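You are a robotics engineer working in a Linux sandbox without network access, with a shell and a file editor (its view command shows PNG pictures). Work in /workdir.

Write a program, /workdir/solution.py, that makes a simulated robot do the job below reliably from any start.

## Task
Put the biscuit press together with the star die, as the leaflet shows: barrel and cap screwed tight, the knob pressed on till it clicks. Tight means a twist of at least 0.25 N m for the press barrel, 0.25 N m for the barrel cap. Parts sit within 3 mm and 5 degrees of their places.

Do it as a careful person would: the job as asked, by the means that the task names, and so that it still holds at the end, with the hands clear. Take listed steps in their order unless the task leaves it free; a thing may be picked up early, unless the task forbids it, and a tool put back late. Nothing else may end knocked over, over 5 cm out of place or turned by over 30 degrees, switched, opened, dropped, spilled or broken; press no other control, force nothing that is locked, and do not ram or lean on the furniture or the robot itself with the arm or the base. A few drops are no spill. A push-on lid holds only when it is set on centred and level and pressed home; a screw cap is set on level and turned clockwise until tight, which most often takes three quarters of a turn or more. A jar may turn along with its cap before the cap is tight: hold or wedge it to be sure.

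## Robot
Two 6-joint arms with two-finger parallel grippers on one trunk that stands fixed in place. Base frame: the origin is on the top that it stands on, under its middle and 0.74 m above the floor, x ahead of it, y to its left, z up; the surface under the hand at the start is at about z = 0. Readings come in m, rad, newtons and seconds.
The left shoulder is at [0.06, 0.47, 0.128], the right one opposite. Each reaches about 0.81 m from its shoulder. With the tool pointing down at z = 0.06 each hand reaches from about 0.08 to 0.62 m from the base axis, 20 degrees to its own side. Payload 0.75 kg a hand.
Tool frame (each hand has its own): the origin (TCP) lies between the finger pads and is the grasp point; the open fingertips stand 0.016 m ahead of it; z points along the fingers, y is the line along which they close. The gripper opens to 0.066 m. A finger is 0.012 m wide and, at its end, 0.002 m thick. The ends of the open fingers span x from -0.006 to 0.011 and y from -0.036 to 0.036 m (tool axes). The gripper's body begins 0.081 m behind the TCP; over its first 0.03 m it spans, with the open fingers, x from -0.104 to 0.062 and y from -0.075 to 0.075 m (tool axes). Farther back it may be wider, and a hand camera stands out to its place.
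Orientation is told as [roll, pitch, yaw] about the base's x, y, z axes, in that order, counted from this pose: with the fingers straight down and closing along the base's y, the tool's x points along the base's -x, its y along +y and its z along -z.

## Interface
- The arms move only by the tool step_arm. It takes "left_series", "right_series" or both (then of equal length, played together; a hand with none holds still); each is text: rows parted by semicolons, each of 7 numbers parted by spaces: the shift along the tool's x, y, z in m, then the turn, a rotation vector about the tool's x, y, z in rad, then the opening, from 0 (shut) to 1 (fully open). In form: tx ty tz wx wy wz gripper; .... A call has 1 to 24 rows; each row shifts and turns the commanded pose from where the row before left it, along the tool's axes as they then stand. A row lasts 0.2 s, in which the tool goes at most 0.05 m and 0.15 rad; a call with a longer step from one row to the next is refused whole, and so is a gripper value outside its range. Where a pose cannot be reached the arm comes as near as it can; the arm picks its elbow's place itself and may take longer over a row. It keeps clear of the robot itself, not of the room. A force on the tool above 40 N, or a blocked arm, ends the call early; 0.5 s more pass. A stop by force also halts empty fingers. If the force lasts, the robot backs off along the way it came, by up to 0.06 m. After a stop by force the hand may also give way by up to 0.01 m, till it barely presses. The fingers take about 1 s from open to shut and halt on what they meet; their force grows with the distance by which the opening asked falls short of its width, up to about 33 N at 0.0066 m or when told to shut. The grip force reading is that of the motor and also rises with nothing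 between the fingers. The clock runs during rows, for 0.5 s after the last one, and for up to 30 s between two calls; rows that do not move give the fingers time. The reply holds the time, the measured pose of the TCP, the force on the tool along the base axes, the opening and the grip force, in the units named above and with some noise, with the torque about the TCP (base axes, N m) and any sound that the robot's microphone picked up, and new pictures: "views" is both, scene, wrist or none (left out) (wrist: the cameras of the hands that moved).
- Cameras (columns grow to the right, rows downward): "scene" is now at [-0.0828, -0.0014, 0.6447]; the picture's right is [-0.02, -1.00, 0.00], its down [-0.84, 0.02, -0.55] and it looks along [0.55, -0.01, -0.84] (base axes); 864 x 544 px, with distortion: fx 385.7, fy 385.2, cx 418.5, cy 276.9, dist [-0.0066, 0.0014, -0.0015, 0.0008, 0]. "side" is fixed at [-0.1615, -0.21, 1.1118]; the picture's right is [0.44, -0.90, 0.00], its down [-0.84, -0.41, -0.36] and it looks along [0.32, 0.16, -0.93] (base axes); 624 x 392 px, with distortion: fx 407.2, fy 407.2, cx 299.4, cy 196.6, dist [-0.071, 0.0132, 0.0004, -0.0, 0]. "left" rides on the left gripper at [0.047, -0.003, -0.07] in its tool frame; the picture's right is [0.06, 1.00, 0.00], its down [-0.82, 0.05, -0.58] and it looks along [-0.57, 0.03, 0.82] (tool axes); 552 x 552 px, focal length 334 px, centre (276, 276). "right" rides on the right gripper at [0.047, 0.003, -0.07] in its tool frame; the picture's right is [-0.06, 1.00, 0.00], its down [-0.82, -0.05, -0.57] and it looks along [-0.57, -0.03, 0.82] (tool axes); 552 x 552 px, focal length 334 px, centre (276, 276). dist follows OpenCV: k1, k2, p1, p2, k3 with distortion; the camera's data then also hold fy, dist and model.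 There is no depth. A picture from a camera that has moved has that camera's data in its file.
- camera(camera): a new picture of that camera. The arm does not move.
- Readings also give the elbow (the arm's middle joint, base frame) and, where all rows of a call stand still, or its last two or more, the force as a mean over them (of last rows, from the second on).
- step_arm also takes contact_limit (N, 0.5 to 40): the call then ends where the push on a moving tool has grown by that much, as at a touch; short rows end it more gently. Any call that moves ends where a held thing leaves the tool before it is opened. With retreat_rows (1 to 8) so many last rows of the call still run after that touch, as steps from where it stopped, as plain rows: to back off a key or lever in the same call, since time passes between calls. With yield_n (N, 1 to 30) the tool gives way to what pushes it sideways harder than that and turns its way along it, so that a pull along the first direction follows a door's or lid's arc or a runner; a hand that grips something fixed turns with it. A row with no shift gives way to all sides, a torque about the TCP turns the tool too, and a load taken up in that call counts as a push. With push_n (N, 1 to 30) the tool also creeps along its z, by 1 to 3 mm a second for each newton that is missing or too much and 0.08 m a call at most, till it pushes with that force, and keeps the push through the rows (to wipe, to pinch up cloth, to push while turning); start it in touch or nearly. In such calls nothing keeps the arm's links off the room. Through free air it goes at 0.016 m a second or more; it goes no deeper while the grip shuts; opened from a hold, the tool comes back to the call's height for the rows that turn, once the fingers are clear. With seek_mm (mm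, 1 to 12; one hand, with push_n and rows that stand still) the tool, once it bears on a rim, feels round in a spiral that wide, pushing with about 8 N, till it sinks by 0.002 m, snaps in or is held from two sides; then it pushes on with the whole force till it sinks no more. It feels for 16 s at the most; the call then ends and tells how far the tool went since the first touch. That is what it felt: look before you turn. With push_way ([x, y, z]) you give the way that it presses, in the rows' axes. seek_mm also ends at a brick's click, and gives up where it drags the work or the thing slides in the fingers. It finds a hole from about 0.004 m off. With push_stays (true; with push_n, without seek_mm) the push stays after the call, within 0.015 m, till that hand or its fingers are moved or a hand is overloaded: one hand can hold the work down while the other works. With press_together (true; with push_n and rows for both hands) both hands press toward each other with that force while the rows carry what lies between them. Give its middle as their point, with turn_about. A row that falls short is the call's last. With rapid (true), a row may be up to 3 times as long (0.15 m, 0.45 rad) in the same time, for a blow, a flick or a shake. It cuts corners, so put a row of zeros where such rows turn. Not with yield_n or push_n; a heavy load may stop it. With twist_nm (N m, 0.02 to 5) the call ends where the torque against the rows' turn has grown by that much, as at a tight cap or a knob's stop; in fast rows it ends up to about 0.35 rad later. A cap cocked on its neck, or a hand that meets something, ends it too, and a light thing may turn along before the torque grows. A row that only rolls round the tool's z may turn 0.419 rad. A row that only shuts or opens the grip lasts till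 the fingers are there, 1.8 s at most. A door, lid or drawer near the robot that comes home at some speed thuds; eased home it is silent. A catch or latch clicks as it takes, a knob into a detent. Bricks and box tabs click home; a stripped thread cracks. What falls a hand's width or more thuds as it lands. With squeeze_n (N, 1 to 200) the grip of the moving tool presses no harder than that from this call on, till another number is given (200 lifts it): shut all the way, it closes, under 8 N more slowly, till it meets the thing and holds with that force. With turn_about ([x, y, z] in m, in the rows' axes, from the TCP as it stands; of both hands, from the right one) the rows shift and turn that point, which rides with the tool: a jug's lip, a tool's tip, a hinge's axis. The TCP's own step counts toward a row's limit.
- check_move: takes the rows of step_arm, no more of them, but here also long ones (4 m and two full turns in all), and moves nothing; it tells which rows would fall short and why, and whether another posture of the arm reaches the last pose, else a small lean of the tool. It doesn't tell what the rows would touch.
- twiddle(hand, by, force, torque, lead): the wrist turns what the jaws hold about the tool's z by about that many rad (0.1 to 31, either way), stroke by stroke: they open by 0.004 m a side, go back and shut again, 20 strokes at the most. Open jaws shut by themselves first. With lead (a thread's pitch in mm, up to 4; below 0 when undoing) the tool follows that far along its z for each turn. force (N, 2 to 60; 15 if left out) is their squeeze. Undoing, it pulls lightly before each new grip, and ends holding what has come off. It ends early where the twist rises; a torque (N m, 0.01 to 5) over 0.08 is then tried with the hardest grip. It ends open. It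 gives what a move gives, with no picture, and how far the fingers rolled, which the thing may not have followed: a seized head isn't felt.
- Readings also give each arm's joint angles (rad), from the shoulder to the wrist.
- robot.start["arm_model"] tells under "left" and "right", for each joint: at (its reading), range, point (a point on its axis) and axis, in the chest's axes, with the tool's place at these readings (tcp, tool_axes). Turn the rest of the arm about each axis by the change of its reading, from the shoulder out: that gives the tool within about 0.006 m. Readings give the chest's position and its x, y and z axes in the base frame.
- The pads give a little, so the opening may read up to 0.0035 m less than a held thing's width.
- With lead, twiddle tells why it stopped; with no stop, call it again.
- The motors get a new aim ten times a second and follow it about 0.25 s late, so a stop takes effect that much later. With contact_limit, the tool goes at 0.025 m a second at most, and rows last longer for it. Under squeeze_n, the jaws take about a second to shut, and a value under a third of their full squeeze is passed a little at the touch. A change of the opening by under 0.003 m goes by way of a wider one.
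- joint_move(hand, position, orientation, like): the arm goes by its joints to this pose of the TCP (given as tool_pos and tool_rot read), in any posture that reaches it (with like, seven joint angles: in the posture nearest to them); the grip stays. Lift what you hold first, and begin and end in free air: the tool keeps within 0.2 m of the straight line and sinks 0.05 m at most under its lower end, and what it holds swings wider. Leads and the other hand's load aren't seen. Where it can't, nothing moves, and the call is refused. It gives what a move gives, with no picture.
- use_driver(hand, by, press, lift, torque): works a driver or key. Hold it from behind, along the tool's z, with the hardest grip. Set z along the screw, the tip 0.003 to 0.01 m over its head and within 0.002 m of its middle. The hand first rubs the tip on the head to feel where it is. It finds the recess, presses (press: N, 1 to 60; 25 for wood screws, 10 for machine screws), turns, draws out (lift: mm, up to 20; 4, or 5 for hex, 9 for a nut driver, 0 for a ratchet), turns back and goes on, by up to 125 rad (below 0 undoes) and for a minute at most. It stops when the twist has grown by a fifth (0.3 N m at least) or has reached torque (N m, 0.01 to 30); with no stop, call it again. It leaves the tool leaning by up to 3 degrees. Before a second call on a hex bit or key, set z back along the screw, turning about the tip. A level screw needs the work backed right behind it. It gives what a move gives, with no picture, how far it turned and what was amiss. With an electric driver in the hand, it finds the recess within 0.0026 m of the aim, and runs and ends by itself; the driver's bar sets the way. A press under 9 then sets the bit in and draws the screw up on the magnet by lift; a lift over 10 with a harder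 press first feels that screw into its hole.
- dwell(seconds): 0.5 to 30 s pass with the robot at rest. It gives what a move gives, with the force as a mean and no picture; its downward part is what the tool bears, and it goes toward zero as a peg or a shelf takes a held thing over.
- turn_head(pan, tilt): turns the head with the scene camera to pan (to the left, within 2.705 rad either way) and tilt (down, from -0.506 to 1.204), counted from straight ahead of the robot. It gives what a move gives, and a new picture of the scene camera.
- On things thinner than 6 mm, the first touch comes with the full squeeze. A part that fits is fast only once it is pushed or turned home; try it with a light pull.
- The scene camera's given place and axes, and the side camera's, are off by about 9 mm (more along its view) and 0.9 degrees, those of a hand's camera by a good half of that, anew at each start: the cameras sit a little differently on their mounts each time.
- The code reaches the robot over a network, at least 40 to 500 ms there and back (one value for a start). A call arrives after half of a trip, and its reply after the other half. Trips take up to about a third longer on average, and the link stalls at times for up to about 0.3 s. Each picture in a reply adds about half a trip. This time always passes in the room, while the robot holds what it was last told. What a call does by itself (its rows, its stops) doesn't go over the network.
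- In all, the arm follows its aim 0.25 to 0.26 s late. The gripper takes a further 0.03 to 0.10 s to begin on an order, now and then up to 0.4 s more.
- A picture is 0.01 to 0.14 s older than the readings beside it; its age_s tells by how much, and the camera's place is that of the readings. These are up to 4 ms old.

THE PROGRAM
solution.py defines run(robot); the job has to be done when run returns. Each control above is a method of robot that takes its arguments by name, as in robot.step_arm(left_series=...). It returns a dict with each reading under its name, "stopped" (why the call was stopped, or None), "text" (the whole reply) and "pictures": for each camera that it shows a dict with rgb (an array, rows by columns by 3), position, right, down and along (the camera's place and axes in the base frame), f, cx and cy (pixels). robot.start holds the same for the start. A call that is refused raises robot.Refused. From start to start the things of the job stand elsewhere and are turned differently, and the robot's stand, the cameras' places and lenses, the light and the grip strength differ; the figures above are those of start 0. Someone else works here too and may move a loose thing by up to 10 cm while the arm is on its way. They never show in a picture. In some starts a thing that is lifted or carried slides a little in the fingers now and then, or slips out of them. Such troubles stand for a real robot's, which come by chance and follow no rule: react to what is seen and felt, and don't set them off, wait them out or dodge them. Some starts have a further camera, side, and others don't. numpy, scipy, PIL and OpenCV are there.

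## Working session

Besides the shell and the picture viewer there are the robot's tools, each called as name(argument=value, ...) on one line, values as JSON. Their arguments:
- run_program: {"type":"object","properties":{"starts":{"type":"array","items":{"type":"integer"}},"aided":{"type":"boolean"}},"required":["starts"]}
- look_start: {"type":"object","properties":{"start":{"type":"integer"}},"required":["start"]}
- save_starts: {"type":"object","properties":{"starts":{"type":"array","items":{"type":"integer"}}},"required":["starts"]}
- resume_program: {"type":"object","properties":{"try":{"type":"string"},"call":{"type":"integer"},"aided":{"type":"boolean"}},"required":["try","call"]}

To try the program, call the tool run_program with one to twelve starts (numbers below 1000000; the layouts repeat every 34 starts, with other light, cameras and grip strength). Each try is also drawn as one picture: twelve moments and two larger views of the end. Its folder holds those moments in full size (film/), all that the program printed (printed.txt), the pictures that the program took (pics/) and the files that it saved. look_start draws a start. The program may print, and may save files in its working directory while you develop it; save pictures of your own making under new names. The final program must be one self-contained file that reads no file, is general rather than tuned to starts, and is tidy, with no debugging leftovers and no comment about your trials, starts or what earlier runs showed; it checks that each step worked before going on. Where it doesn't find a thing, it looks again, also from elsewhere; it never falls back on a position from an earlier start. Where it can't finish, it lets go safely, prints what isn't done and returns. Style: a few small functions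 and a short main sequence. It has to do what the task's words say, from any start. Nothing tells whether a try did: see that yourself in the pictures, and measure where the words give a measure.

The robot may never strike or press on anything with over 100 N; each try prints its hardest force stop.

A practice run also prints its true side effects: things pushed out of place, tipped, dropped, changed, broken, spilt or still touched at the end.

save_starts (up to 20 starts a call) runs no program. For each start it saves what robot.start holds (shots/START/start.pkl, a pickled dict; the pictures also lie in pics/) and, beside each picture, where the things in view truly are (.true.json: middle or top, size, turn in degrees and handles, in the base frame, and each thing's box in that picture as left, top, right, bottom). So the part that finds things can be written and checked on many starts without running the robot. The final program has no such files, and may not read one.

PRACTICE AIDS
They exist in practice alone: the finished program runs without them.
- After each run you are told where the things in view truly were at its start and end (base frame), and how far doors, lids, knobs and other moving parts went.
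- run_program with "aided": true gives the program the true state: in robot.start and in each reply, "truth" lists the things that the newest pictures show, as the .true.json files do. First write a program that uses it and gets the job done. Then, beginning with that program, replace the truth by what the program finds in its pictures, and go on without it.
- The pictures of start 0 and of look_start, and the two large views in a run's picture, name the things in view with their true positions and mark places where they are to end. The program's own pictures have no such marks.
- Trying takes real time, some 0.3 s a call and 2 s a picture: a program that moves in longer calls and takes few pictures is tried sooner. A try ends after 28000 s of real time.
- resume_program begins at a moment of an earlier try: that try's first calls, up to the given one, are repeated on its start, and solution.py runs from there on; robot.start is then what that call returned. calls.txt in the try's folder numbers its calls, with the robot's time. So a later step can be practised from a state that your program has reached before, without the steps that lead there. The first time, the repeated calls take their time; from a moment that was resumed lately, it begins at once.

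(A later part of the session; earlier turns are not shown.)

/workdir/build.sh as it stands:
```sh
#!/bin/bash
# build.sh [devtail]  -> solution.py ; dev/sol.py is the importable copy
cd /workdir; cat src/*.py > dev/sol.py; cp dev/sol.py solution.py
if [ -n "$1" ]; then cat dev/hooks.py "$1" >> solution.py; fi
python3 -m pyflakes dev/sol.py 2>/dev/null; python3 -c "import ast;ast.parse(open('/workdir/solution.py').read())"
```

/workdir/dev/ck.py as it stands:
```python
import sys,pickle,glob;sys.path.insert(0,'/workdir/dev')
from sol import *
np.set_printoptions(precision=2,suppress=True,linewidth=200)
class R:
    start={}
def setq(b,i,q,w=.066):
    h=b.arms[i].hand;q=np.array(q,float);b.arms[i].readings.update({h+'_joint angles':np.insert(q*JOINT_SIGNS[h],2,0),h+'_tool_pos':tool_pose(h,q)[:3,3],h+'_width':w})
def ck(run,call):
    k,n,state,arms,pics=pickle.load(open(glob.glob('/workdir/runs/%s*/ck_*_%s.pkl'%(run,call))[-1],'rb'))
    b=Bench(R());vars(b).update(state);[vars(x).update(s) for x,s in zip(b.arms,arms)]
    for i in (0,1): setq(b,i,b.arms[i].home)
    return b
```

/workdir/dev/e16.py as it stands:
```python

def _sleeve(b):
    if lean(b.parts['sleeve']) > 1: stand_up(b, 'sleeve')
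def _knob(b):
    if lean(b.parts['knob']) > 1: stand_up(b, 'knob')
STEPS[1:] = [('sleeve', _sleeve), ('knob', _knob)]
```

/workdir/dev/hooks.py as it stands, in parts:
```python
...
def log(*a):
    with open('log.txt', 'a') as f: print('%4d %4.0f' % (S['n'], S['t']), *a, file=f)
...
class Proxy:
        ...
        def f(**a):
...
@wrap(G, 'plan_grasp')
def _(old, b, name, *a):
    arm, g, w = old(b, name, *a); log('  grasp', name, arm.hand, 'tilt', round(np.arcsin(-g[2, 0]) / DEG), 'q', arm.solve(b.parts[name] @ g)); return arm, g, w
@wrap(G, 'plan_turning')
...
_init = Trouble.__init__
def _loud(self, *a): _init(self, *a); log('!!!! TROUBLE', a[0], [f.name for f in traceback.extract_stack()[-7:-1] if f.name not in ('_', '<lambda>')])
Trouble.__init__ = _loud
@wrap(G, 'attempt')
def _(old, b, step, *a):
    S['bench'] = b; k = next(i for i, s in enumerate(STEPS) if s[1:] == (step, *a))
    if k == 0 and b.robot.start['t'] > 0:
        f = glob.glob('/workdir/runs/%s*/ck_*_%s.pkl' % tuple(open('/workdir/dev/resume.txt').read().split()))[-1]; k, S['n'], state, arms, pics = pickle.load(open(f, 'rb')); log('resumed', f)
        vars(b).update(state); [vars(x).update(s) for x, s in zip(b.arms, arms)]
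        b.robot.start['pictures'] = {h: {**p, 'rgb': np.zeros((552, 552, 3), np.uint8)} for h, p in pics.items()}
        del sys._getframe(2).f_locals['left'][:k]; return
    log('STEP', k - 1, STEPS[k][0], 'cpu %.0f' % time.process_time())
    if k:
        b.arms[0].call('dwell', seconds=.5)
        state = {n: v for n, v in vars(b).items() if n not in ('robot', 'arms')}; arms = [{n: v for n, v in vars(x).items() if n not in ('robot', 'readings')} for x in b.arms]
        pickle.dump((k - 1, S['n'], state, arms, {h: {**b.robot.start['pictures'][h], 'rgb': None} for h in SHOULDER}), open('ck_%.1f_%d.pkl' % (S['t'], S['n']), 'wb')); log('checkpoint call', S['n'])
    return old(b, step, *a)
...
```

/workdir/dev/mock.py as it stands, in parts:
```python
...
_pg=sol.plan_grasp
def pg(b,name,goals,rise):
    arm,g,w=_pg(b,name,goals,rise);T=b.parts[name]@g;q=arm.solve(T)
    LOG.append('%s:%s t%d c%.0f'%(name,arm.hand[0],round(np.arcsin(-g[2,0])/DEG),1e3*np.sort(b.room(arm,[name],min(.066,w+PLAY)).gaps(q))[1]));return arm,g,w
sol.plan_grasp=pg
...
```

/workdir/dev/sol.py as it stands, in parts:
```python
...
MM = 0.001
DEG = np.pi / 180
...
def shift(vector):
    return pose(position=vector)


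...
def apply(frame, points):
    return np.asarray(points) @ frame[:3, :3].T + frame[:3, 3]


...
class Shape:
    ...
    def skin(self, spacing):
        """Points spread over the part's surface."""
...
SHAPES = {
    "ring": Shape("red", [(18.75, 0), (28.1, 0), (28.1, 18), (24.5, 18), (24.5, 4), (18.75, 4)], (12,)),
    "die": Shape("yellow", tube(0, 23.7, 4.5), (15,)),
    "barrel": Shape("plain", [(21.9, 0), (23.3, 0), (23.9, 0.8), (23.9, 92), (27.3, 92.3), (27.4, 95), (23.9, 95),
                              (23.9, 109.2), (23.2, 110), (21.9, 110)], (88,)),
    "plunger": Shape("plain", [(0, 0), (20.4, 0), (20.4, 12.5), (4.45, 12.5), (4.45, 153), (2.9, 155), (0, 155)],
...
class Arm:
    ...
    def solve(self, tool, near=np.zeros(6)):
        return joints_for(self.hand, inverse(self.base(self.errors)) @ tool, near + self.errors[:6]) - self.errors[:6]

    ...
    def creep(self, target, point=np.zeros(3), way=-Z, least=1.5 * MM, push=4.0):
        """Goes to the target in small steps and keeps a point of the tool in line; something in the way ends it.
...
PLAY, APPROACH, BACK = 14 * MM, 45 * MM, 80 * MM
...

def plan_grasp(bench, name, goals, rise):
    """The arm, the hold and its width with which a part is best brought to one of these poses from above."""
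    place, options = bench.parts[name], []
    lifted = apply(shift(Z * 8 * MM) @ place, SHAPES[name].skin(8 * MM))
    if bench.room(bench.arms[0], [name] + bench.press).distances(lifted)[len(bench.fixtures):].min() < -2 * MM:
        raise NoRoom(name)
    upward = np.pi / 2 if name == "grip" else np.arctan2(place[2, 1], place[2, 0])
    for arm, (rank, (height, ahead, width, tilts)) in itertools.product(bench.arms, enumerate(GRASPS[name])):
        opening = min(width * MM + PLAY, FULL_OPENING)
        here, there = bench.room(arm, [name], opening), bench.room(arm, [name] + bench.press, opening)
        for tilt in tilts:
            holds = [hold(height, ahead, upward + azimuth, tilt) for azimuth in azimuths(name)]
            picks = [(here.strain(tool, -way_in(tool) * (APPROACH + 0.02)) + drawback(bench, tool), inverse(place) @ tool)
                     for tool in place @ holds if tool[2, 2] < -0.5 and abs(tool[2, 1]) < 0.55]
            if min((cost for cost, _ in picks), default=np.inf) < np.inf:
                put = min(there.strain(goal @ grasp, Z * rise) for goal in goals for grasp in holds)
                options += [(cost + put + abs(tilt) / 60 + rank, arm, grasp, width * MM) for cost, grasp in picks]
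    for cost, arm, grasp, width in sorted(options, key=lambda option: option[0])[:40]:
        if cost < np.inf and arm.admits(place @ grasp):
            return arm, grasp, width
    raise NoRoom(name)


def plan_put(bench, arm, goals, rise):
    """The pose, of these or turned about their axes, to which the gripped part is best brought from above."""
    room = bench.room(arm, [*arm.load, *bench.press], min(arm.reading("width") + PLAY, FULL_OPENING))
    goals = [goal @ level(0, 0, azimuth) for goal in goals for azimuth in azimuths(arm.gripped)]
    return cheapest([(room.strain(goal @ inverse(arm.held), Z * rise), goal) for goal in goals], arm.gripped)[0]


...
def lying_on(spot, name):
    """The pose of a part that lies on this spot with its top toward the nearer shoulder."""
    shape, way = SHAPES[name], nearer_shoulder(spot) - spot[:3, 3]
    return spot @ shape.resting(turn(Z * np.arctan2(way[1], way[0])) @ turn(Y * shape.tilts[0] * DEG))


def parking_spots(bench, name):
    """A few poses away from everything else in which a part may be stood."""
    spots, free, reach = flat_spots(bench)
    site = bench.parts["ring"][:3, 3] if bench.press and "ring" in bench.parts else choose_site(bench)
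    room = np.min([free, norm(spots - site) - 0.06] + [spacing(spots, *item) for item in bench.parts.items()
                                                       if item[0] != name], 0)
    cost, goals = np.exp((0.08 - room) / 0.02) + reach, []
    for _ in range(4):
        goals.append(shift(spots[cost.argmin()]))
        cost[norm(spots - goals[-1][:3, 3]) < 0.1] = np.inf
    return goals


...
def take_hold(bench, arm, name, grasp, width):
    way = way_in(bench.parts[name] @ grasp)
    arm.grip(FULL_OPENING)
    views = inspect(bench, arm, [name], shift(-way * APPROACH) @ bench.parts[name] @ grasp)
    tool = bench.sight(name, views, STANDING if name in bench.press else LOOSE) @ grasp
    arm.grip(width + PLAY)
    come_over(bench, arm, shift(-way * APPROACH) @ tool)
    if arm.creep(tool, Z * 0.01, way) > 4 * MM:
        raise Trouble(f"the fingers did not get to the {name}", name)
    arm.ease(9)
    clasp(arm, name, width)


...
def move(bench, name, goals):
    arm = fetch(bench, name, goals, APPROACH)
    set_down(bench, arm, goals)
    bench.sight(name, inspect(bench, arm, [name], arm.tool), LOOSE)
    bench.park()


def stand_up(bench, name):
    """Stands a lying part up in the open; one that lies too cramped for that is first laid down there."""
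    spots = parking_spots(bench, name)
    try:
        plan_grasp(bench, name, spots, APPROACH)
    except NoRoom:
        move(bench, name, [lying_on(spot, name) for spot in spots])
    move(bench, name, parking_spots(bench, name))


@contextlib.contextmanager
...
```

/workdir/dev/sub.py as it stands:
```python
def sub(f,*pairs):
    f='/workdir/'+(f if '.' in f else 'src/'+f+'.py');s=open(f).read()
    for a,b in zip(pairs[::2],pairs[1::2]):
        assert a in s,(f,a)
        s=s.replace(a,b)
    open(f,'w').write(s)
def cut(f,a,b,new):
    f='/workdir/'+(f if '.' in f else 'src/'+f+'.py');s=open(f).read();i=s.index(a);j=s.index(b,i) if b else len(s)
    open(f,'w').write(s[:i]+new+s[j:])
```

```bash
cd /workdir && for k in 47 81 115; do echo == $k; grep -v "search\|checkpoint" runs/045_start$k/log.txt | cut -c1-180 | awk '/not admitted/{n++; if(n>3) next} !/not admitted/{if(n>3)print "   (" n " not admitted)"; n=0} {print}' | head -${N:-48}; done
```

```text
== 47
   0    0 STEP -1 find the things cpu 0
 108  115 calibrated [12.5 14.2  8. ] [[ 239.1 -284.5    7.5]
 [ 236.4  120.1    7.4]]
 108  115 STEP 0 sleeve cpu 37
 111  146     not admitted right [-0.4  0.1  2.6  0.6  1.1  0.8]
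 112  146   grasp sleeve right tilt 55 q [-0.3 -0.   2.6  0.5  1.1  1. ]
 113  146     not admitted right [-0.4  0.1  2.6  0.6  1.1  0.8]
 114  146   grasp sleeve right tilt 55 q [-0.3 -0.   2.6  0.5  1.1  1. ]
 122  157     sight sleeve [ 225.9 -406.     8. ] tilt [  0.6 -57.2] moved [ 0.3 -0.3 -0.6] share 0.88 
 137  171     creep right left 3.7 miss [-1.7 -0.1 -3.3] calls 10 F [ 0.5 -4.4 13.4] q [-0.3 -0.   2.6  0.5  1.1  1. ]
 138  172     ease 13.4 -> -5.2 dz 1.2
 139  173     grip right w 18.9 gf 28.3 moved [-0.3  0.1  0.1] F [ 2.1 -1.   0.6]
 142  176     measure sleeve [ 231.6 -404.9   53.7] tilt [ -0.  -57.2] moved [-4.6 -0.2  0.4] share 0.83 0.48 0.62 0.83
 152  190     measure sleeve [180.5 149.3  30.4] tilt [-0.4  0.9] moved [ 0.1  0.1 -1.5] share 0.78 0.78 0.82 0.81
 163  200     creep right left 3.0 miss [ 0.8 -1.8 -3. ] calls 11 F [1.8 3.2 7.5] q [ 1.1  0.9  1.1  1.1  1.  -1.7]
 168  204     ease 7.5 -> 2.1 dz 0.1
 169  206     grip right w 31.5 gf 0.1 moved [-0.   0.1  0.2] F [-2.8 -4.9  1.2]
 170  208     route m 0.015 1 ends -3 13 inspect
 177  214     sight sleeve [177.6 149.5   8.7] tilt [-0.3  0.3] moved [-1.7 -1.4 -0.9] share 0.82 
 180  219 STEP 1 knob cpu 44
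 183  220   grasp knob left tilt -45 q [-1.5  0.8  1.   0.2  1.7 -2.7]
 184  220   grasp knob left tilt -45 q [-1.5  0.8  1.   0.2  1.7 -2.7]
 195  241     sight knob [133.8  29.2  11.6] tilt [-18.8 -51.3] moved [-0.3 -0.4  0. ] share 0.80 
 211  258     creep left left 0.3 miss [ 0.4 -1.2 -0.3] calls 11 F [-1.4 11.6  0.4] q [-1.5  0.8  1.   0.2  1.7 -2.7]
 212  259     grip left w 32.2 gf 27.8 moved [ 0.  -0.2 -0.1] F [-0.5 12.5  1.3]
 215  261     measure knob [132.6  30.7  40.2] tilt [-18.8 -51.8] moved [-0.6 -0.1 -0.3] share 0.89 
 225  275     measure knob [320.9 400.2  23.8] tilt [0.5 0.4] moved [-0.1  0.  -0.5] share 0.89 
 234  283     creep left left 1.2 miss [ 0.8  0.8 -1.2] calls 9 F [-6.6 -0.1  8.9] q [ 0.1  0.3  2.1 -0.5  1.4 -0.4]
 235  284     ease 8.9 -> 2.2 dz 0.1
 236  285     grip left w 46.1 gf 0.1 moved [ 0.1 -0.1  0.1] F [-4.7  0.1  1. ]
 243  291     sight knob [319.6 399.6  -0.6] tilt [0.6 0.3] moved [ 0.3  0.4 -0.4] share 0.85 
 245  294 END cpu 58
== 81
   0    0 STEP -1 find the things cpu 0
 109  108 calibrated [14.5 10.1  9.2] [[ 236.5 -284.     6.6]
 [ 233.9  121.     6.7]]
 109  108 STEP 0 sleeve cpu 36
 112  139     not admitted right [-0.4  0.1  2.6  0.7  1.2  0.8]
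 112  139 !!!! TROUBLE there is no room to handle the sleeve ['_sleeve', 'stand_up', 'plan_grasp', '__init__']
 113  139   grasp sleeve right tilt -85 q [ 0.2 -0.1  2.5  0.1  1.  -1.4]
 120  147     sight sleeve [ 223.7 -405.     8.6] tilt [ -0.3 -57.3] moved [ 0.5  0.2 -0.2] share 0.91 
 136  161     creep right left 2.7 miss [-0.7  0.1 -2.6] calls 11 F [-2.3 -0.6 12.8] q [ 0.2 -0.1  2.5  0.1  1.  -1.4]
 137  162     ease 12.8 -> -2.6 dz 1.0
 138  163     grip right w 18.7 gf 33.2 moved [-0.4  0.3  0.4] F [-1.7  0.6 -0.3]
 141  165     measure sleeve [ 229.7 -403.6   56.3] tilt [ -0.5 -57.3] moved [-3.3  0.9 -0.4] share 0.89 0.30 0.89 0.89
 151  177     measure sleeve [  -3.5 -218.7   35.6] tilt [ 13.9 -55.6] moved [-0.  -0.3  0.2] share 0.88 
 160  184     creep right left -0.3 miss [ 0.1 -0.7  0.3] calls 9 F [0.8 0.6 4.7] q [ 1.8 -0.1  2.5  0.   0.7 -0. ]
 161  185     ease 4.7 -> 0.7 dz -0.0
 162  187     grip right w 31.5 gf 0.0 moved [-0.5 -1.   0.1] F [ 0.5  2.1 -1.8]
 169  193     sight sleeve [  -3.2 -218.7    8.6] tilt [ 14.2 -55.5] moved [-0.2 -0.8  0.2] share 0.95 
 172  199 !!!! TROUBLE there is no room to handle the sleeve ['move', 'fetch', 'plan_grasp', '__init__']
 225  253   grasp plunger right tilt 0 q [ 1.4 -0.   1.9  0.   1.3  1.2]
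 234  268     sight plunger [ 100.2 -130.3    1.7] tilt [-0.2  0.1] moved [-0.5 -0.7  0.2] share 0.91 
 250  283     creep right left 0.1 miss [ 0.6 -0.6 -0.1] calls 11 F [-0.5  1.3  4. ] q [ 1.4 -0.   1.9 -0.   1.3  1.2]
 251  284     grip right w 7.9 gf 33.0 moved [ 0.1 -0.2 -0.4] F [-0.5 -2.3  3.7]
 254  286     measure plunger [ 100.7 -136.2   37.4] tilt [0.  2.3] moved [ 0.2  0.4 -1.2] share 0.91 
 260  293     measure plunger [ 101.3 -109.1   23.8] tilt [-0.4 -0.1] moved [-0.2 -0.1 -0.9] share 0.90 
 270  301     creep right left 1.0 miss [-0.7 -1.9 -1. ] calls 10 F [ 0.   4.2 16.1] q [ 1.4  0.   1.8 -0.   1.3  1.2]
 271  301     ease 16.1 -> -2.8 dz 0.3
 272  303     grip right w 21.9 gf 0.1 moved [ 0.  -0.2  0.1] F [ 0.2  1.4 -0.5]
 280  310     sight plunger [ 100.1 -114.9   -0.3] tilt [-0. -0.] moved [ 0.3 -1.6 -0. ] share 0.90 
 283  315 !!!! TROUBLE there is no room to handle the sleeve ['_sleeve', 'stand_up', 'plan_grasp', '__init__']
 284  315   grasp sleeve right tilt -85 q [ 1.8 -0.1  2.5  0.   0.7 -0. ]
 293  326     sight sleeve [  -3.2 -219.1    8.8] tilt [ 13.9 -55.6] moved [-0.  -0.4  0.1] share 0.95 
 309  340     creep right left -0.3 miss [-0.8  0.6  0.3] calls 11 F [-1.  -0.3  4.7] q [ 1.8 -0.1  2.5  0.   0.7  0. ]
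 310  341     grip right w 17.6 gf 33.4 moved [ 0.1 -0.2 -0.2] F [-0.4 -0.8  3.4]
 313  344     measure sleeve [  -2.3 -224.4   49.1] tilt [ 14.  -55.5] moved [ 0.7  0.4 -0.2] share 0.84 
 319  349     measure sleeve [  -2.6 -207.3   35.7] tilt [ 13.2 -55.8] moved [ 0.1  0.  -0. ] share 0.87 
 328  356     creep right left -0.2 miss [-0.2  0.5  0.2] calls 9 F [1.1 1.4 5.5] q [ 1.8 -0.1  2.5  0.   0.7  0. ]
 329  357     ease 5.5 -> 1.1 dz -0.0
 330  358     grip right w 31.6 gf 0.0 moved [ 0.3 -1.4 -0.2] F [-0.5 -0.3  0.5]
 337  364     sight sleeve [  -2.4 -209.5    9. ] tilt [ 13.1 -55.8] moved [ 0.2 -0.7  0.5] share 0.88 
 340  369 !!!! TROUBLE there is no room to handle the sleeve ['move', 'fetch', 'plan_grasp', '__init__']
 398  428   grasp plunger right tilt 0 q [1.4 0.  1.8 0.  1.3 1.2]
 407  447     sight plunger [  99.9 -114.8   -0.3] tilt [-0.1  0. ] moved [-0.2  0.2 -0. ] share 0.93 
 423  462     creep right left 0.1 miss [-0.2 -0.5 -0.1] calls 11 F [0.3 1.3 4.2] q [ 1.4  0.   1.8 -0.   1.3  1.2]
 424  464     grip right w 7.8 gf 32.6 moved [-0.4 -0.2 -1.3] F [-0.4  2.6  8.6]
 427  466     measure plunger [  98.3 -120.1   36.6] tilt [0.2 1.8] moved [ 0.2  0.1 -0.1] share 0.91 
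 433  472     measure plunger [  99.9 -110.9   24.9] tilt [0.3 0.3] moved [ 0.1 -0.1 -0.1] share 0.85 
 441  479     creep right left 1.4 miss [-0.  -0.4 -1.4] calls 8 F [ 0.1  2.8 10.9] q [1.4 0.1 1.8 0.  1.3 1.4]
 442  480     ease 10.9 -> -1.1 dz 0.2
== 115
   0    0 STEP -1 find the things cpu 0
 110  118 calibrated [14.  13.1  6.6] [[ 236.1 -284.8    3.9]
 [ 234.6  120.3    4. ]]
 110  118 STEP 0 sleeve cpu 36
 113  149     not admitted right [-0.4  0.1  2.6  0.6  1.2  0.8]
 114  149   grasp sleeve right tilt 55 q [-0.3 -0.   2.6  0.6  1.1  1. ]
 115  149     not admitted right [-0.4  0.1  2.6  0.6  1.2  0.8]
 116  149   grasp sleeve right tilt 55 q [-0.3 -0.   2.6  0.6  1.1  1. ]
 124  160     sight sleeve [ 221.4 -405.4    8.6] tilt [  0.3 -57.3] moved [-0.8  0.3 -0.2] share 0.61 0.61 0.63 0.63
 139  176     creep right left 4.3 miss [-1.8 -0.1 -4. ] calls 10 F [ 2.4 -0.7 10.8] q [-0.3 -0.   2.6  0.6  1.1  1. ]
 139  176 !!!! TROUBLE the fingers did not get to the sleeve ['attempt', '_sleeve', 'stand_up', 'move', 'fetch', 'take_hold']
 140  177     ease 10.8 -> -1.6 dz 0.2
 195  239    not there: sleeve 11
 196  239   grasp sleeve right tilt 55 q [ 0.5  0.1  2.5 -0.5  1.2 -0.8]
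 197  239   grasp sleeve right tilt 55 q [ 0.5  0.1  2.5 -0.5  1.2 -0.8]
 205  260     sight sleeve [ 235.3 -488.2    9.1] tilt [-1.8 57.3] moved [-0.6 -0.7 -1. ] share 0.90 
 220  275     creep right left 3.7 miss [-0.9 -0.3 -3.6] calls 10 F [-0.7  4.3 13.5] q [ 0.5  0.1  2.5 -0.5  1.2 -0.8]
 221  276     ease 13.5 -> -2.5 dz 1.2
 222  277     grip right w 18.7 gf 33.2 moved [-0.3  0.1  0.2] F [-0.3  0.6 -0.7]
 225  280     measure sleeve [ 242.4 -490.6   54.6] tilt [-0.6 57.3] moved [-2.4 -0.2  0.1] share 0.87 0.54 0.76 0.87
 233  292     measure sleeve [179.3 149.2  29. ] tilt [0.2 0.1] moved [ 0.2 -0.3  0.2] share 0.87 
 244  301     creep right left 1.5 miss [-1.2 -1.7 -1.5] calls 11 F [5.6 7.2 7.4] q [ 1.1  0.8  1.3  1.2  0.8 -1.7]
 248  305     ease 7.4 -> 2.6 dz 0.1
 249  306     grip right w 32.7 gf 0.1 moved [-0.  -0.1  0.1] F [-1.5 -2.9  0.6]
 250  308     route m 0.015 2 ends -3 12 inspect
 258  315     sight sleeve [181.1 150.3   7.8] tilt [-0.  -0.1] moved [ 0.  -0.5 -0.2] share 0.90 
 261  320 STEP 1 knob cpu 62
 264  321   grasp knob left tilt -45 q [-1.5  0.8  1.   0.2  1.7 -2.7]
 265  321   grasp knob left tilt -45 q [-1.5  0.8  1.   0.2  1.7 -2.7]
 274  336     sight knob [131.5  29.8  11. ] tilt [-17.3 -51.6] moved [ 0.2 -0.4  0.4] share 0.92 
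 290  352     creep left left -0.3 miss [ 0.3 -1.   0.3] calls 11 F [ 0.2 -2.9  3.1] q [-1.5  0.8  1.   0.2  1.7 -2.7]
 291  354     grip left w 32.1 gf 33.3 moved [-0.   0.2 -0.2] F [ 0.2 -2.6  6.6]
 294  356     measure knob [130.7  33.4  40.2] tilt [-17.1 -52.3] moved [-0.8 -0.4 -0.5] share 0.89 
 304  369     measure knob [319.1 400.9  23.5] tilt [ 0.5 -0.2] moved [ 0.   0.2 -0.3] share 0.85 
 313  377     creep left left 2.0 miss [ 0.8  0.5 -2. ] calls 9 F [-10.3   0.3   9.6] q [ 0.1  0.4  2.  -0.4  1.4 -0.4]
 314  378     ease 9.6 -> 0.7 dz 0.2
 315  379     grip left w 46.1 gf 0.0 moved [0.2 0.1 0.1] F [-3.5 -0.1 -0.3]
 322  386     sight knob [319.6 399.7   0. ] tilt [ 0.9 -0.3] moved [ 0.2  0.2 -0.7] share 0.91 
 324  389 END cpu 71
```

```bash
cd /workdir && export OMP_NUM_THREADS=1 && cat > /tmp/p.py <<'EOF'
import sys;sys.path.insert(0,'/workdir/dev')
from sub import *
sub('i_plan','''def plan_grasp(bench, name, goals, rise):
    """The arm, the hold and its width with which a part is best brought to one of these poses from above."""
    place, options = bench.parts[name], []
    lifted = apply(shift(Z * 8 * MM) @ place, SHAPES[name].skin(8 * MM))
''','''def plan_grasp(bench, name, place, goals, rise):
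    """The arm, the hold and its width with which a part is best brought from a place down onto one of the goals."""
    lifted, options = apply(shift(Z * 8 * MM) @ place, SHAPES[name].skin(8 * MM)), []
''','''            if min((cost for cost, _ in picks), default=np.inf) < np.inf:
''','''            if goals and min((cost for cost, _ in picks), default=np.inf) < np.inf:
''','''def plan_put(''','''def can_move(bench, name, place, goals):
    try:
        return bool(plan_grasp(bench, name, place, goals, APPROACH))
    except NoRoom:
        return False


def plan_put(''','''def parking_spots(bench, name):''','''def parking_spots(bench, name, count=4):''','''    for _ in range(4):
        goals.append''','''    for _ in range(count):
        goals.append''')
sub('j_moves','plan_grasp(bench, name, goals, rise)','plan_grasp(bench, name, bench.parts[name], goals, rise)',
'''    try:
        plan_grasp(bench, name, spots, APPROACH)
    except NoRoom:
        move(bench, name, [lying_on(spot, name) for spot in spots])
    move(bench, name, parking_spots(bench, name))
''','''    if not can_move(bench, name, bench.parts[name], spots):
        spots = parking_spots(bench, name, 8)
        places = [lying_on(spot, name) for spot in spots]
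        move(bench, name, [place for place, spot in zip(places, spots) if can_move(bench, name, place, [spot])])
    move(bench, name, spots)
''','''    if arm.creep(tool, Z * 0.01, way) > 4 * MM:''','''    if arm.creep(tool, Z * 0.01, way) > min(1.7 * SHAPES[name].middle[2], 6 * MM):''')
sub('dev/hooks.py','''def _(old, b, name, *a):
    arm, g, w = old(b, name, *a); log('  grasp', name, arm.hand, 'tilt', round(np.arcsin(-g[2, 0]) / DEG), 'q', arm.solve(b.parts[name] @ g)); return arm, g, w''',
'''def _(old, b, name, at, *a):
    arm, g, w = old(b, name, at, *a)
    if sys._getframe(2).f_code.co_name == 'fetch': log('  grasp', name, arm.hand, 'tilt', round(np.arcsin(-g[2, 0]) / DEG), 'roll', round(np.arcsin((at @ g)[2, 1]) / DEG), 'q', arm.solve(at @ g))
    return arm, g, w''',
"def _loud(self, *a): _init(self, *a); log(","def _loud(self, *a):\n    _init(self, *a)\n    if 'can_move' not in [f.name for f in traceback.extract_stack()]: log(")
sub('dev/mock.py','''def pg(b,name,goals,rise):
    arm,g,w=_pg(b,name,goals,rise);T=b.parts[name]@g;q=arm.solve(T)
''','''def pg(b,name,at,goals,rise):
    arm,g,w=_pg(b,name,at,goals,rise);T=at@g;q=arm.solve(T)
    if sys._getframe(1).f_code.co_name!='fetch': return arm,g,w
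''')
EOF
python3 /tmp/p.py && ./build.sh dev/e16.py && cat > dev/t13.py <<'EOF'
from ck import *
import sol,time
class RR:
    start={}
    def check_move(s,**a): return {'text':''}
b=ck('045_start81',110)
for a in b.arms:a.robot=RR()
t=time.time()
spots=parking_spots(b,'sleeve',8)
for s in spots:
    p=lying_on(s,'sleeve');print(s[:3,3],can_move(b,'sleeve',p,[s]),can_move(b,'sleeve',b.parts['sleeve'],[p]),can_move(b,'sleeve',b.parts['sleeve'],[s]),time.time()-t)
EOF
ls runs/045_start81/ck*; cd dev && python3 t13.py
```

```text
runs/045_start81/ck_138.8_110.pkl
[ 0.   -0.23  0.  ] False True True 1.0449225902557373
[0.42 0.28 0.  ] True False False 2.1222636699676514
[0.18 0.15 0.01] True False True 3.474008083343506
[0.42 0.38 0.  ] True False False 4.564870834350586
[0.32 0.4  0.  ] False False False 5.474711656570435
[0.11 0.25 0.  ] False False False 6.311866521835327
[ 0.38 -0.4   0.  ] True True True 7.830000162124634
[ 0.49 -0.4   0.  ] True True True 9.206873893737793
```

```bash
cd /workdir && ./build.sh dev/none.py && rm -rf runs/0[0-2]*/pics runs/03[0-9]*/film
```

```text
(no output)
```

run_program(starts=[81,39,42,44,49,51,52,54], aided=true)

```text
start 81: the program ran to its end; ended at 1470 s after 1250 calls; force stops 0; side effects: none; picture: runs/046_start81/film.png
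truly, at the start (base frame, m): die ring middle [0.299, -0.071, 0.009], turned -85.0 degrees; star die middle [0.178, -0.285, 0.019], turned 90.0 degrees; plunger middle [0.103, -0.13, 0.078], turned -176.0 degrees; finger grip middle [0.288, -0.26, 0.019], turned -90.0 degrees; stop sleeve middle [0.224, -0.418, 0.009], turned 0.0 degrees; press barrel middle [0.047, 0.142, 0.055], turned 60.0 degrees; barrel cap middle [0.245, 0.281, 0.008], turned 89.0 degrees; plunger knob middle [0.13, 0.017, 0.015], turned 152.0 degrees; barrel board middle [0.238, 0.12, 0.004], turned -90.0 degrees; press leaflet middle [0.489, -0.075, 0.133], turned -81.0 degrees; die board middle [0.238, -0.285, 0.008], turned -90.0 degrees; flower die middle [0.178, -0.21, 0.019], turned 90.0 degrees; ribbon die middle [0.178, -0.36, 0.019], turned 90.0 degrees
truly, at the end (base frame, m): die ring middle [0.234, 0.041, 0.029], turned 171.0 degrees; star die middle [0.235, 0.044, 0.029], turned 6.0 degrees; plunger middle [0.217, -0.032, 0.048], turned 152.0 degrees; finger grip middle [0.212, -0.051, 0.054], turned -67.0 degrees; stop sleeve middle [0.104, -0.111, 0.012], turned 126.0 degrees; press barrel middle [0.222, -0.01, 0.043], turned -145.0 degrees; barrel cap middle [0.21, -0.061, 0.057], turned -161.0 degrees; plunger knob middle [0.003, -0.204, 0.015], turned 110.0 degrees; ribbon die middle [0.178, -0.36, 0.019], turned 90.0 degrees; die board middle [0.238, -0.285, 0.008], turned -90.0 degrees; flower die middle [0.178, -0.21, 0.019], turned 90.0 degrees; yellow t-shirt middle [0.2, -0.793, 0.011]; barrel board middle [0.24, 0.138, 0.004], turned -92.0 degrees
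Mishap: there is no room to handle the sleeve.
Mishap: the plunger is not where it was expected.
Mishap: the press has fallen over.
Mishap: the press has fallen over.
Mishap: the press has fallen over.
Stopped: the press has fallen over. Not done: put the sleeve on, press the knob on.

start 39: the program ran to its end; ended at 1498 s after 1093 calls; force stops 0; side effects: none; picture: runs/046_start39/film.png
truly, at the start (base frame, m): die ring middle [0.21, -0.002, 0.009], turned 6.0 degrees; star die middle [0.178, -0.185, 0.019], turned 90.0 degrees; plunger middle [0.185, 0.26, 0.086], turned 145.0 degrees; finger grip middle [0.288, -0.16, 0.019], turned -90.0 degrees; stop sleeve middle [0.276, -0.054, 0.012], turned 66.0 degrees; press barrel middle [0.247, 0.108, 0.055], turned 82.0 degrees; barrel cap middle [0.1, 0.047, 0.008], turned 157.0 degrees; plunger knob middle [0.305, 0.004, 0.015], turned 55.0 degrees; flower die middle [0.178, -0.11, 0.019], turned 90.0 degrees; press leaflet middle [0.462, 0.022, 0.133], turned -90.0 degrees; die board middle [0.238, -0.185, 0.008], turned -90.0 degrees; barrel board middle [0.24, 0.225, 0.004], turned -95.0 degrees; ribbon die middle [0.178, -0.26, 0.019], turned 90.0 degrees
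truly, at the end (base frame, m): die ring middle [0.158, 0.022, 0.009], turned 0.0 degrees; star die middle [0.158, 0.022, 0.006], turned -82.0 degrees; plunger middle [0.158, 0.022, 0.086], turned 157.0 degrees; finger grip middle [0.159, 0.022, 0.107], turned -123.0 degrees; stop sleeve middle [0.158, 0.021, 0.138], turned 97.0 degrees; press barrel middle [0.158, 0.022, 0.064], turned -5.0 degrees; barrel cap middle [0.158, 0.022, 0.118], turned 146.0 degrees; plunger knob middle [0.158, 0.022, 0.167], turned 100.0 degrees; ribbon die middle [0.178, -0.26, 0.019], turned 90.0 degrees; yellow t-shirt middle [0.2, -0.693, 0.011]; barrel board middle [0.24, 0.225, 0.004], turned -95.0 degrees; die board middle [0.238, -0.185, 0.008], turned -90.0 degrees
The press is put together.

start 42: the program ran to its end; ended at 1640 s after 1117 calls; force stops 0; side effects: none; picture: runs/046_start42/film.png
truly, at the start (base frame, m): die ring middle [0.325, -0.126, 0.009], turned -103.0 degrees; star die middle [0.228, -0.335, 0.019], turned 90.0 degrees; plunger middle [0.36, -0.051, 0.078], turned -87.0 degrees; finger grip middle [0.338, -0.31, 0.019], turned -90.0 degrees; stop sleeve middle [0.318, -0.189, 0.012], turned -102.0 degrees; press barrel middle [0.464, 0.179, 0.055], turned 58.0 degrees; barrel cap middle [0.168, 0.213, 0.008], turned 49.0 degrees; plunger knob middle [0.153, -0.125, 0.015], turned 156.0 degrees; barrel board middle [0.288, 0.07, 0.004], turned -90.0 degrees; flower die middle [0.228, -0.26, 0.019], turned 90.0 degrees; press leaflet middle [0.512, -0.145, 0.133], turned -92.0 degrees; die board middle [0.288, -0.335, 0.008], turned -90.0 degrees; ribbon die middle [0.228, -0.41, 0.019], turned 90.0 degrees
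truly, at the end (base frame, m): die ring middle [0.147, 0.004, 0.009], turned -84.0 degrees; star die middle [0.147, 0.004, 0.006], turned -67.0 degrees; plunger middle [0.147, 0.004, 0.086], turned -63.0 degrees; finger grip middle [0.146, 0.005, 0.107], turned -95.0 degrees; stop sleeve middle [0.147, 0.004, 0.138], turned 78.0 degrees; press barrel middle [0.147, 0.004, 0.064], turned 87.0 degrees; barrel cap middle [0.147, 0.004, 0.118], turned 117.0 degrees; plunger knob middle [0.147, 0.004, 0.167], turned 111.0 degrees; ribbon die middle [0.228, -0.41, 0.019], turned 90.0 degrees; die board middle [0.288, -0.335, 0.008], turned -90.0 degrees; flower die middle [0.228, -0.26, 0.019], turned 90.0 degrees; press leaflet middle [0.512, -0.145, 0.133], turned -92.0 degrees
Mishap: the fingers did not close on the sleeve.
The press is put together.

start 44: the program ran to its end; ended at 1610 s after 1029 calls; force stops 0; side effects: none; picture: runs/046_start44/film.png
truly, at the start (base frame, m): die ring middle [0.193, -0.058, 0.009], turned -22.0 degrees; star die middle [0.278, -0.235, 0.019], turned 90.0 degrees; plunger middle [0.506, 0.288, 0.078], turned 46.0 degrees; finger grip middle [0.388, -0.21, 0.019], turned -90.0 degrees; stop sleeve middle [0.407, 0.006, 0.012], turned -134.0 degrees; press barrel middle [0.179, 0.08, 0.055], turned 118.0 degrees; barrel cap middle [0.289, 0.31, 0.008], turned -145.0 degrees; plunger knob middle [0.304, 0.086, 0.023], turned 160.0 degrees; flower die middle [0.278, -0.16, 0.019], turned 90.0 degrees; barrel board middle [0.331, 0.142, 0.004], turned -97.0 degrees; die board middle [0.338, -0.235, 0.008], turned -90.0 degrees; press leaflet middle [0.593, 0.022, 0.133], turned -90.0 degrees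; ribbon die middle [0.278, -0.31, 0.019], turned 90.0 degrees
truly, at the end (base frame, m): die ring middle [0.163, 0.011, 0.009], turned -8.0 degrees; star die middle [0.162, 0.012, 0.006], turned -31.0 degrees; plunger middle [0.162, 0.012, 0.086], turned -11.0 degrees; finger grip middle [0.162, 0.011, 0.107], turned -87.0 degrees; stop sleeve middle [0.162, 0.011, 0.138], turned -149.0 degrees; press barrel middle [0.163, 0.011, 0.064], turned -129.0 degrees; barrel cap middle [0.163, 0.011, 0.118], turned -9.0 degrees; plunger knob middle [0.162, 0.011, 0.167], turned -155.0 degrees; ribbon die middle [0.278, -0.31, 0.019], turned 90.0 degrees; die board middle [0.338, -0.235, 0.008], turned -90.0 degrees; yellow t-shirt middle [0.3, -0.743, 0.011]; flower die middle [0.278, -0.16, 0.019], turned 90.0 degrees; barrel board middle [0.331, 0.142, 0.004], turned -97.0 degrees; red t-shirt middle [0.09, -0.743, 0.011]
The press is put together.

start 49: the program ran to its end; ended at 1521 s after 1098 calls; force stops 0; side effects: none; picture: runs/046_start49/film.png
truly, at the start (base frame, m): die ring middle [0.359, 0.052, 0.009], turned 22.0 degrees; star die middle [0.228, -0.235, 0.019], turned 90.0 degrees; plunger middle [0.125, 0.088, 0.078], turned 154.0 degrees; finger grip middle [0.338, -0.21, 0.019], turned -90.0 degrees; stop sleeve middle [0.414, -0.297, 0.012], turned 4.0 degrees; press barrel middle [0.265, 0.319, 0.055], turned 62.0 degrees; barrel cap middle [0.201, -0.021, 0.008], turned 91.0 degrees; plunger knob middle [0.33, -0.025, 0.015], turned 138.0 degrees; flower die middle [0.228, -0.16, 0.019], turned 90.0 degrees; barrel board middle [0.296, 0.197, 0.004], turned -89.0 degrees; die board middle [0.288, -0.235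, 0.008], turned -90.0 degrees; press leaflet middle [0.533, -0.016, 0.133], turned -91.0 degrees; ribbon die middle [0.228, -0.31, 0.019], turned 90.0 degrees
truly, at the end (base frame, m): die ring middle [0.201, 0.004, 0.009], turned -156.0 degrees; star die middle [0.201, 0.003, 0.006], turned 91.0 degrees; plunger middle [0.2, 0.004, 0.086], turned -159.0 degrees; finger grip middle [0.201, 0.003, 0.107], turned 29.0 degrees; stop sleeve middle [0.201, 0.004, 0.138], turned -154.0 degrees; press barrel middle [0.201, 0.004, 0.064], turned 29.0 degrees; barrel cap middle [0.201, 0.004, 0.118], turned -173.0 degrees; plunger knob middle [0.2, 0.004, 0.167], turned 92.0 degrees; ribbon die middle [0.228, -0.31, 0.019], turned 90.0 degrees; die board middle [0.288, -0.235, 0.008], turned -90.0 degrees; yellow t-shirt middle [0.25, -0.743, 0.011]; barrel board middle [0.296, 0.197, 0.004], turned -89.0 degrees; flower die middle [0.228, -0.16, 0.019], turned 90.0 degrees
The press is put together.

start 51: the program ran to its end; ended at 1533 s after 1122 calls; force stops 0; side effects: none; picture: runs/046_start51/film.png
truly, at the start (base frame, m): die ring middle [0.268, -0.024, 0.009], turned -149.0 degrees; star die middle [0.274, -0.286, 0.019], turned 94.0 degrees; plunger middle [0.387, -0.086, 0.078], turned 24.0 degrees; finger grip middle [0.382, -0.253, 0.019], turned -86.0 degrees; stop sleeve middle [0.311, -0.134, 0.012], turned -13.0 degrees; press barrel middle [0.366, 0.282, 0.055], turned 112.0 degrees; barrel cap middle [0.111, 0.153, 0.008], turned -103.0 degrees; plunger knob middle [0.393, 0.036, 0.023], turned -70.0 degrees; barrel board middle [0.338, 0.12, 0.004], turned -90.0 degrees; flower die middle [0.269, -0.211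, 0.019], turned 94.0 degrees; die board middle [0.334, -0.281, 0.008], turned -86.0 degrees; ribbon die middle [0.28, -0.361, 0.019], turned 94.0 degrees; press leaflet middle [0.57, -0.022, 0.133], turned -89.0 degrees
truly, at the end (base frame, m): die ring middle [0.17, -0.003, 0.009], turned 94.0 degrees; star die middle [0.169, -0.003, 0.006], turned -39.0 degrees; plunger middle [0.169, -0.003, 0.086], turned 45.0 degrees; finger grip middle [0.169, -0.003, 0.107], turned -99.0 degrees; stop sleeve middle [0.17, -0.003, 0.138], turned -125.0 degrees; press barrel middle [0.17, -0.003, 0.064], turned -132.0 degrees; barrel cap middle [0.17, -0.003, 0.118], turned -9.0 degrees; plunger knob middle [0.169, -0.003, 0.167], turned -100.0 degrees; ribbon die middle [0.28, -0.361, 0.019], turned 94.0 degrees; die board middle [0.334, -0.281, 0.008], turned -86.0 degrees; flower die middle [0.269, -0.211, 0.019], turned 94.0 degrees; yellow t-shirt middle [0.3, -0.793, 0.011]
Mishap: the fingers did not close on the cap.
The press is put together.

start 52: the program ran to its end; ended at 1190 s after 1032 calls; force stops 0; side effects: none; picture: runs/046_start52/film.png
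truly, at the start (base frame, m): die ring middle [0.508, 0.268, 0.009], turned 121.0 degrees; star die middle [0.278, -0.285, 0.019], turned 90.0 degrees; plunger middle [0.143, 0.135, 0.078], turned -9.0 degrees; finger grip middle [0.388, -0.26, 0.019], turned -90.0 degrees; stop sleeve middle [0.165, -0.278, 0.012], turned -82.0 degrees; press barrel middle [0.205, -0.084, 0.055], turned -174.0 degrees; barrel cap middle [0.259, 0.278, 0.008], turned -43.0 degrees; plunger knob middle [0.293, -0.011, 0.015], turned 1.0 degrees; flower die middle [0.278, -0.21, 0.019], turned 90.0 degrees; barrel board middle [0.338, 0.12, 0.004], turned -90.0 degrees; press leaflet middle [0.581, -0.056, 0.133], turned -89.0 degrees; die board middle [0.338, -0.285, 0.008], turned -90.0 degrees; ribbon die middle [0.278, -0.36, 0.019], turned 90.0 degrees
truly, at the end (base frame, m): die ring middle [0.148, -0.01, 0.009], turned -62.0 degrees; star die middle [0.148, -0.01, 0.006], turned -142.0 degrees; plunger middle [0.148, -0.011, 0.086], turned -4.0 degrees; finger grip middle [0.149, -0.011, 0.107], turned -114.0 degrees; stop sleeve middle [0.148, -0.011, 0.138], turned -160.0 degrees; press barrel middle [0.148, -0.01, 0.064], turned -93.0 degrees; barrel cap middle [0.148, -0.01, 0.118], turned 50.0 degrees; plunger knob middle [0.148, -0.011, 0.167], turned -29.0 degrees; ribbon die middle [0.278, -0.36, 0.019], turned 90.0 degrees; die board middle [0.338, -0.285, 0.008], turned -90.0 degrees; flower die middle [0.278, -0.21, 0.019], turned 90.0 degrees; yellow t-shirt middle [0.3, -0.793, 0.011]
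The press is put together.

start 54: the program ran to its end; ended at 1471 s after 1171 calls; force stops 0; side effects: none; picture: runs/046_start54/film.png
truly, at the start (base frame, m): die ring middle [0.227, -0.04, 0.009], turned -159.0 degrees; star die middle [0.132, -0.285, 0.019], turned 92.0 degrees; plunger middle [0.098, -0.064, 0.078], turned -58.0 degrees; finger grip middle [0.241, -0.257, 0.019], turned -88.0 degrees; stop sleeve middle [0.244, -0.438, 0.012], turned 128.0 degrees; press barrel middle [0.204, 0.052, 0.063], turned -179.0 degrees; barrel cap middle [0.025, 0.196, 0.008], turned -140.0 degrees; plunger knob middle [0.115, 0.049, 0.023], turned 132.0 degrees; press leaflet middle [0.447, -0.002, 0.133], turned -95.0 degrees; barrel board middle [0.188, 0.12, 0.004], turned -90.0 degrees; die board middle [0.192, -0.283, 0.008], turned -88.0 degrees; flower die middle [0.129, -0.21, 0.019], turned 92.0 degrees; ribbon die middle [0.134, -0.36, 0.019], turned 92.0 degrees
truly, at the end (base frame, m): die ring middle [0.212, -0.004, 0.009], turned -23.0 degrees; star die middle [0.212, -0.004, 0.006], turned -175.0 degrees; plunger middle [0.211, -0.004, 0.086], turned -107.0 degrees; finger grip middle [0.211, -0.004, 0.107], turned -93.0 degrees; stop sleeve middle [0.212, -0.004, 0.138], turned 67.0 degrees; press barrel middle [0.212, -0.004, 0.064], turned -104.0 degrees; barrel cap middle [0.212, -0.004, 0.118], turned -57.0 degrees; plunger knob middle [0.211, -0.004, 0.167], turned 116.0 degrees; ribbon die middle [0.134, -0.36, 0.019], turned 92.0 degrees; die board middle [0.192, -0.283, 0.008], turned -88.0 degrees; flower die middle [0.129, -0.21, 0.019], turned 92.0 degrees
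Mishap: the ring is not where it was expected.
The press is put together.
```

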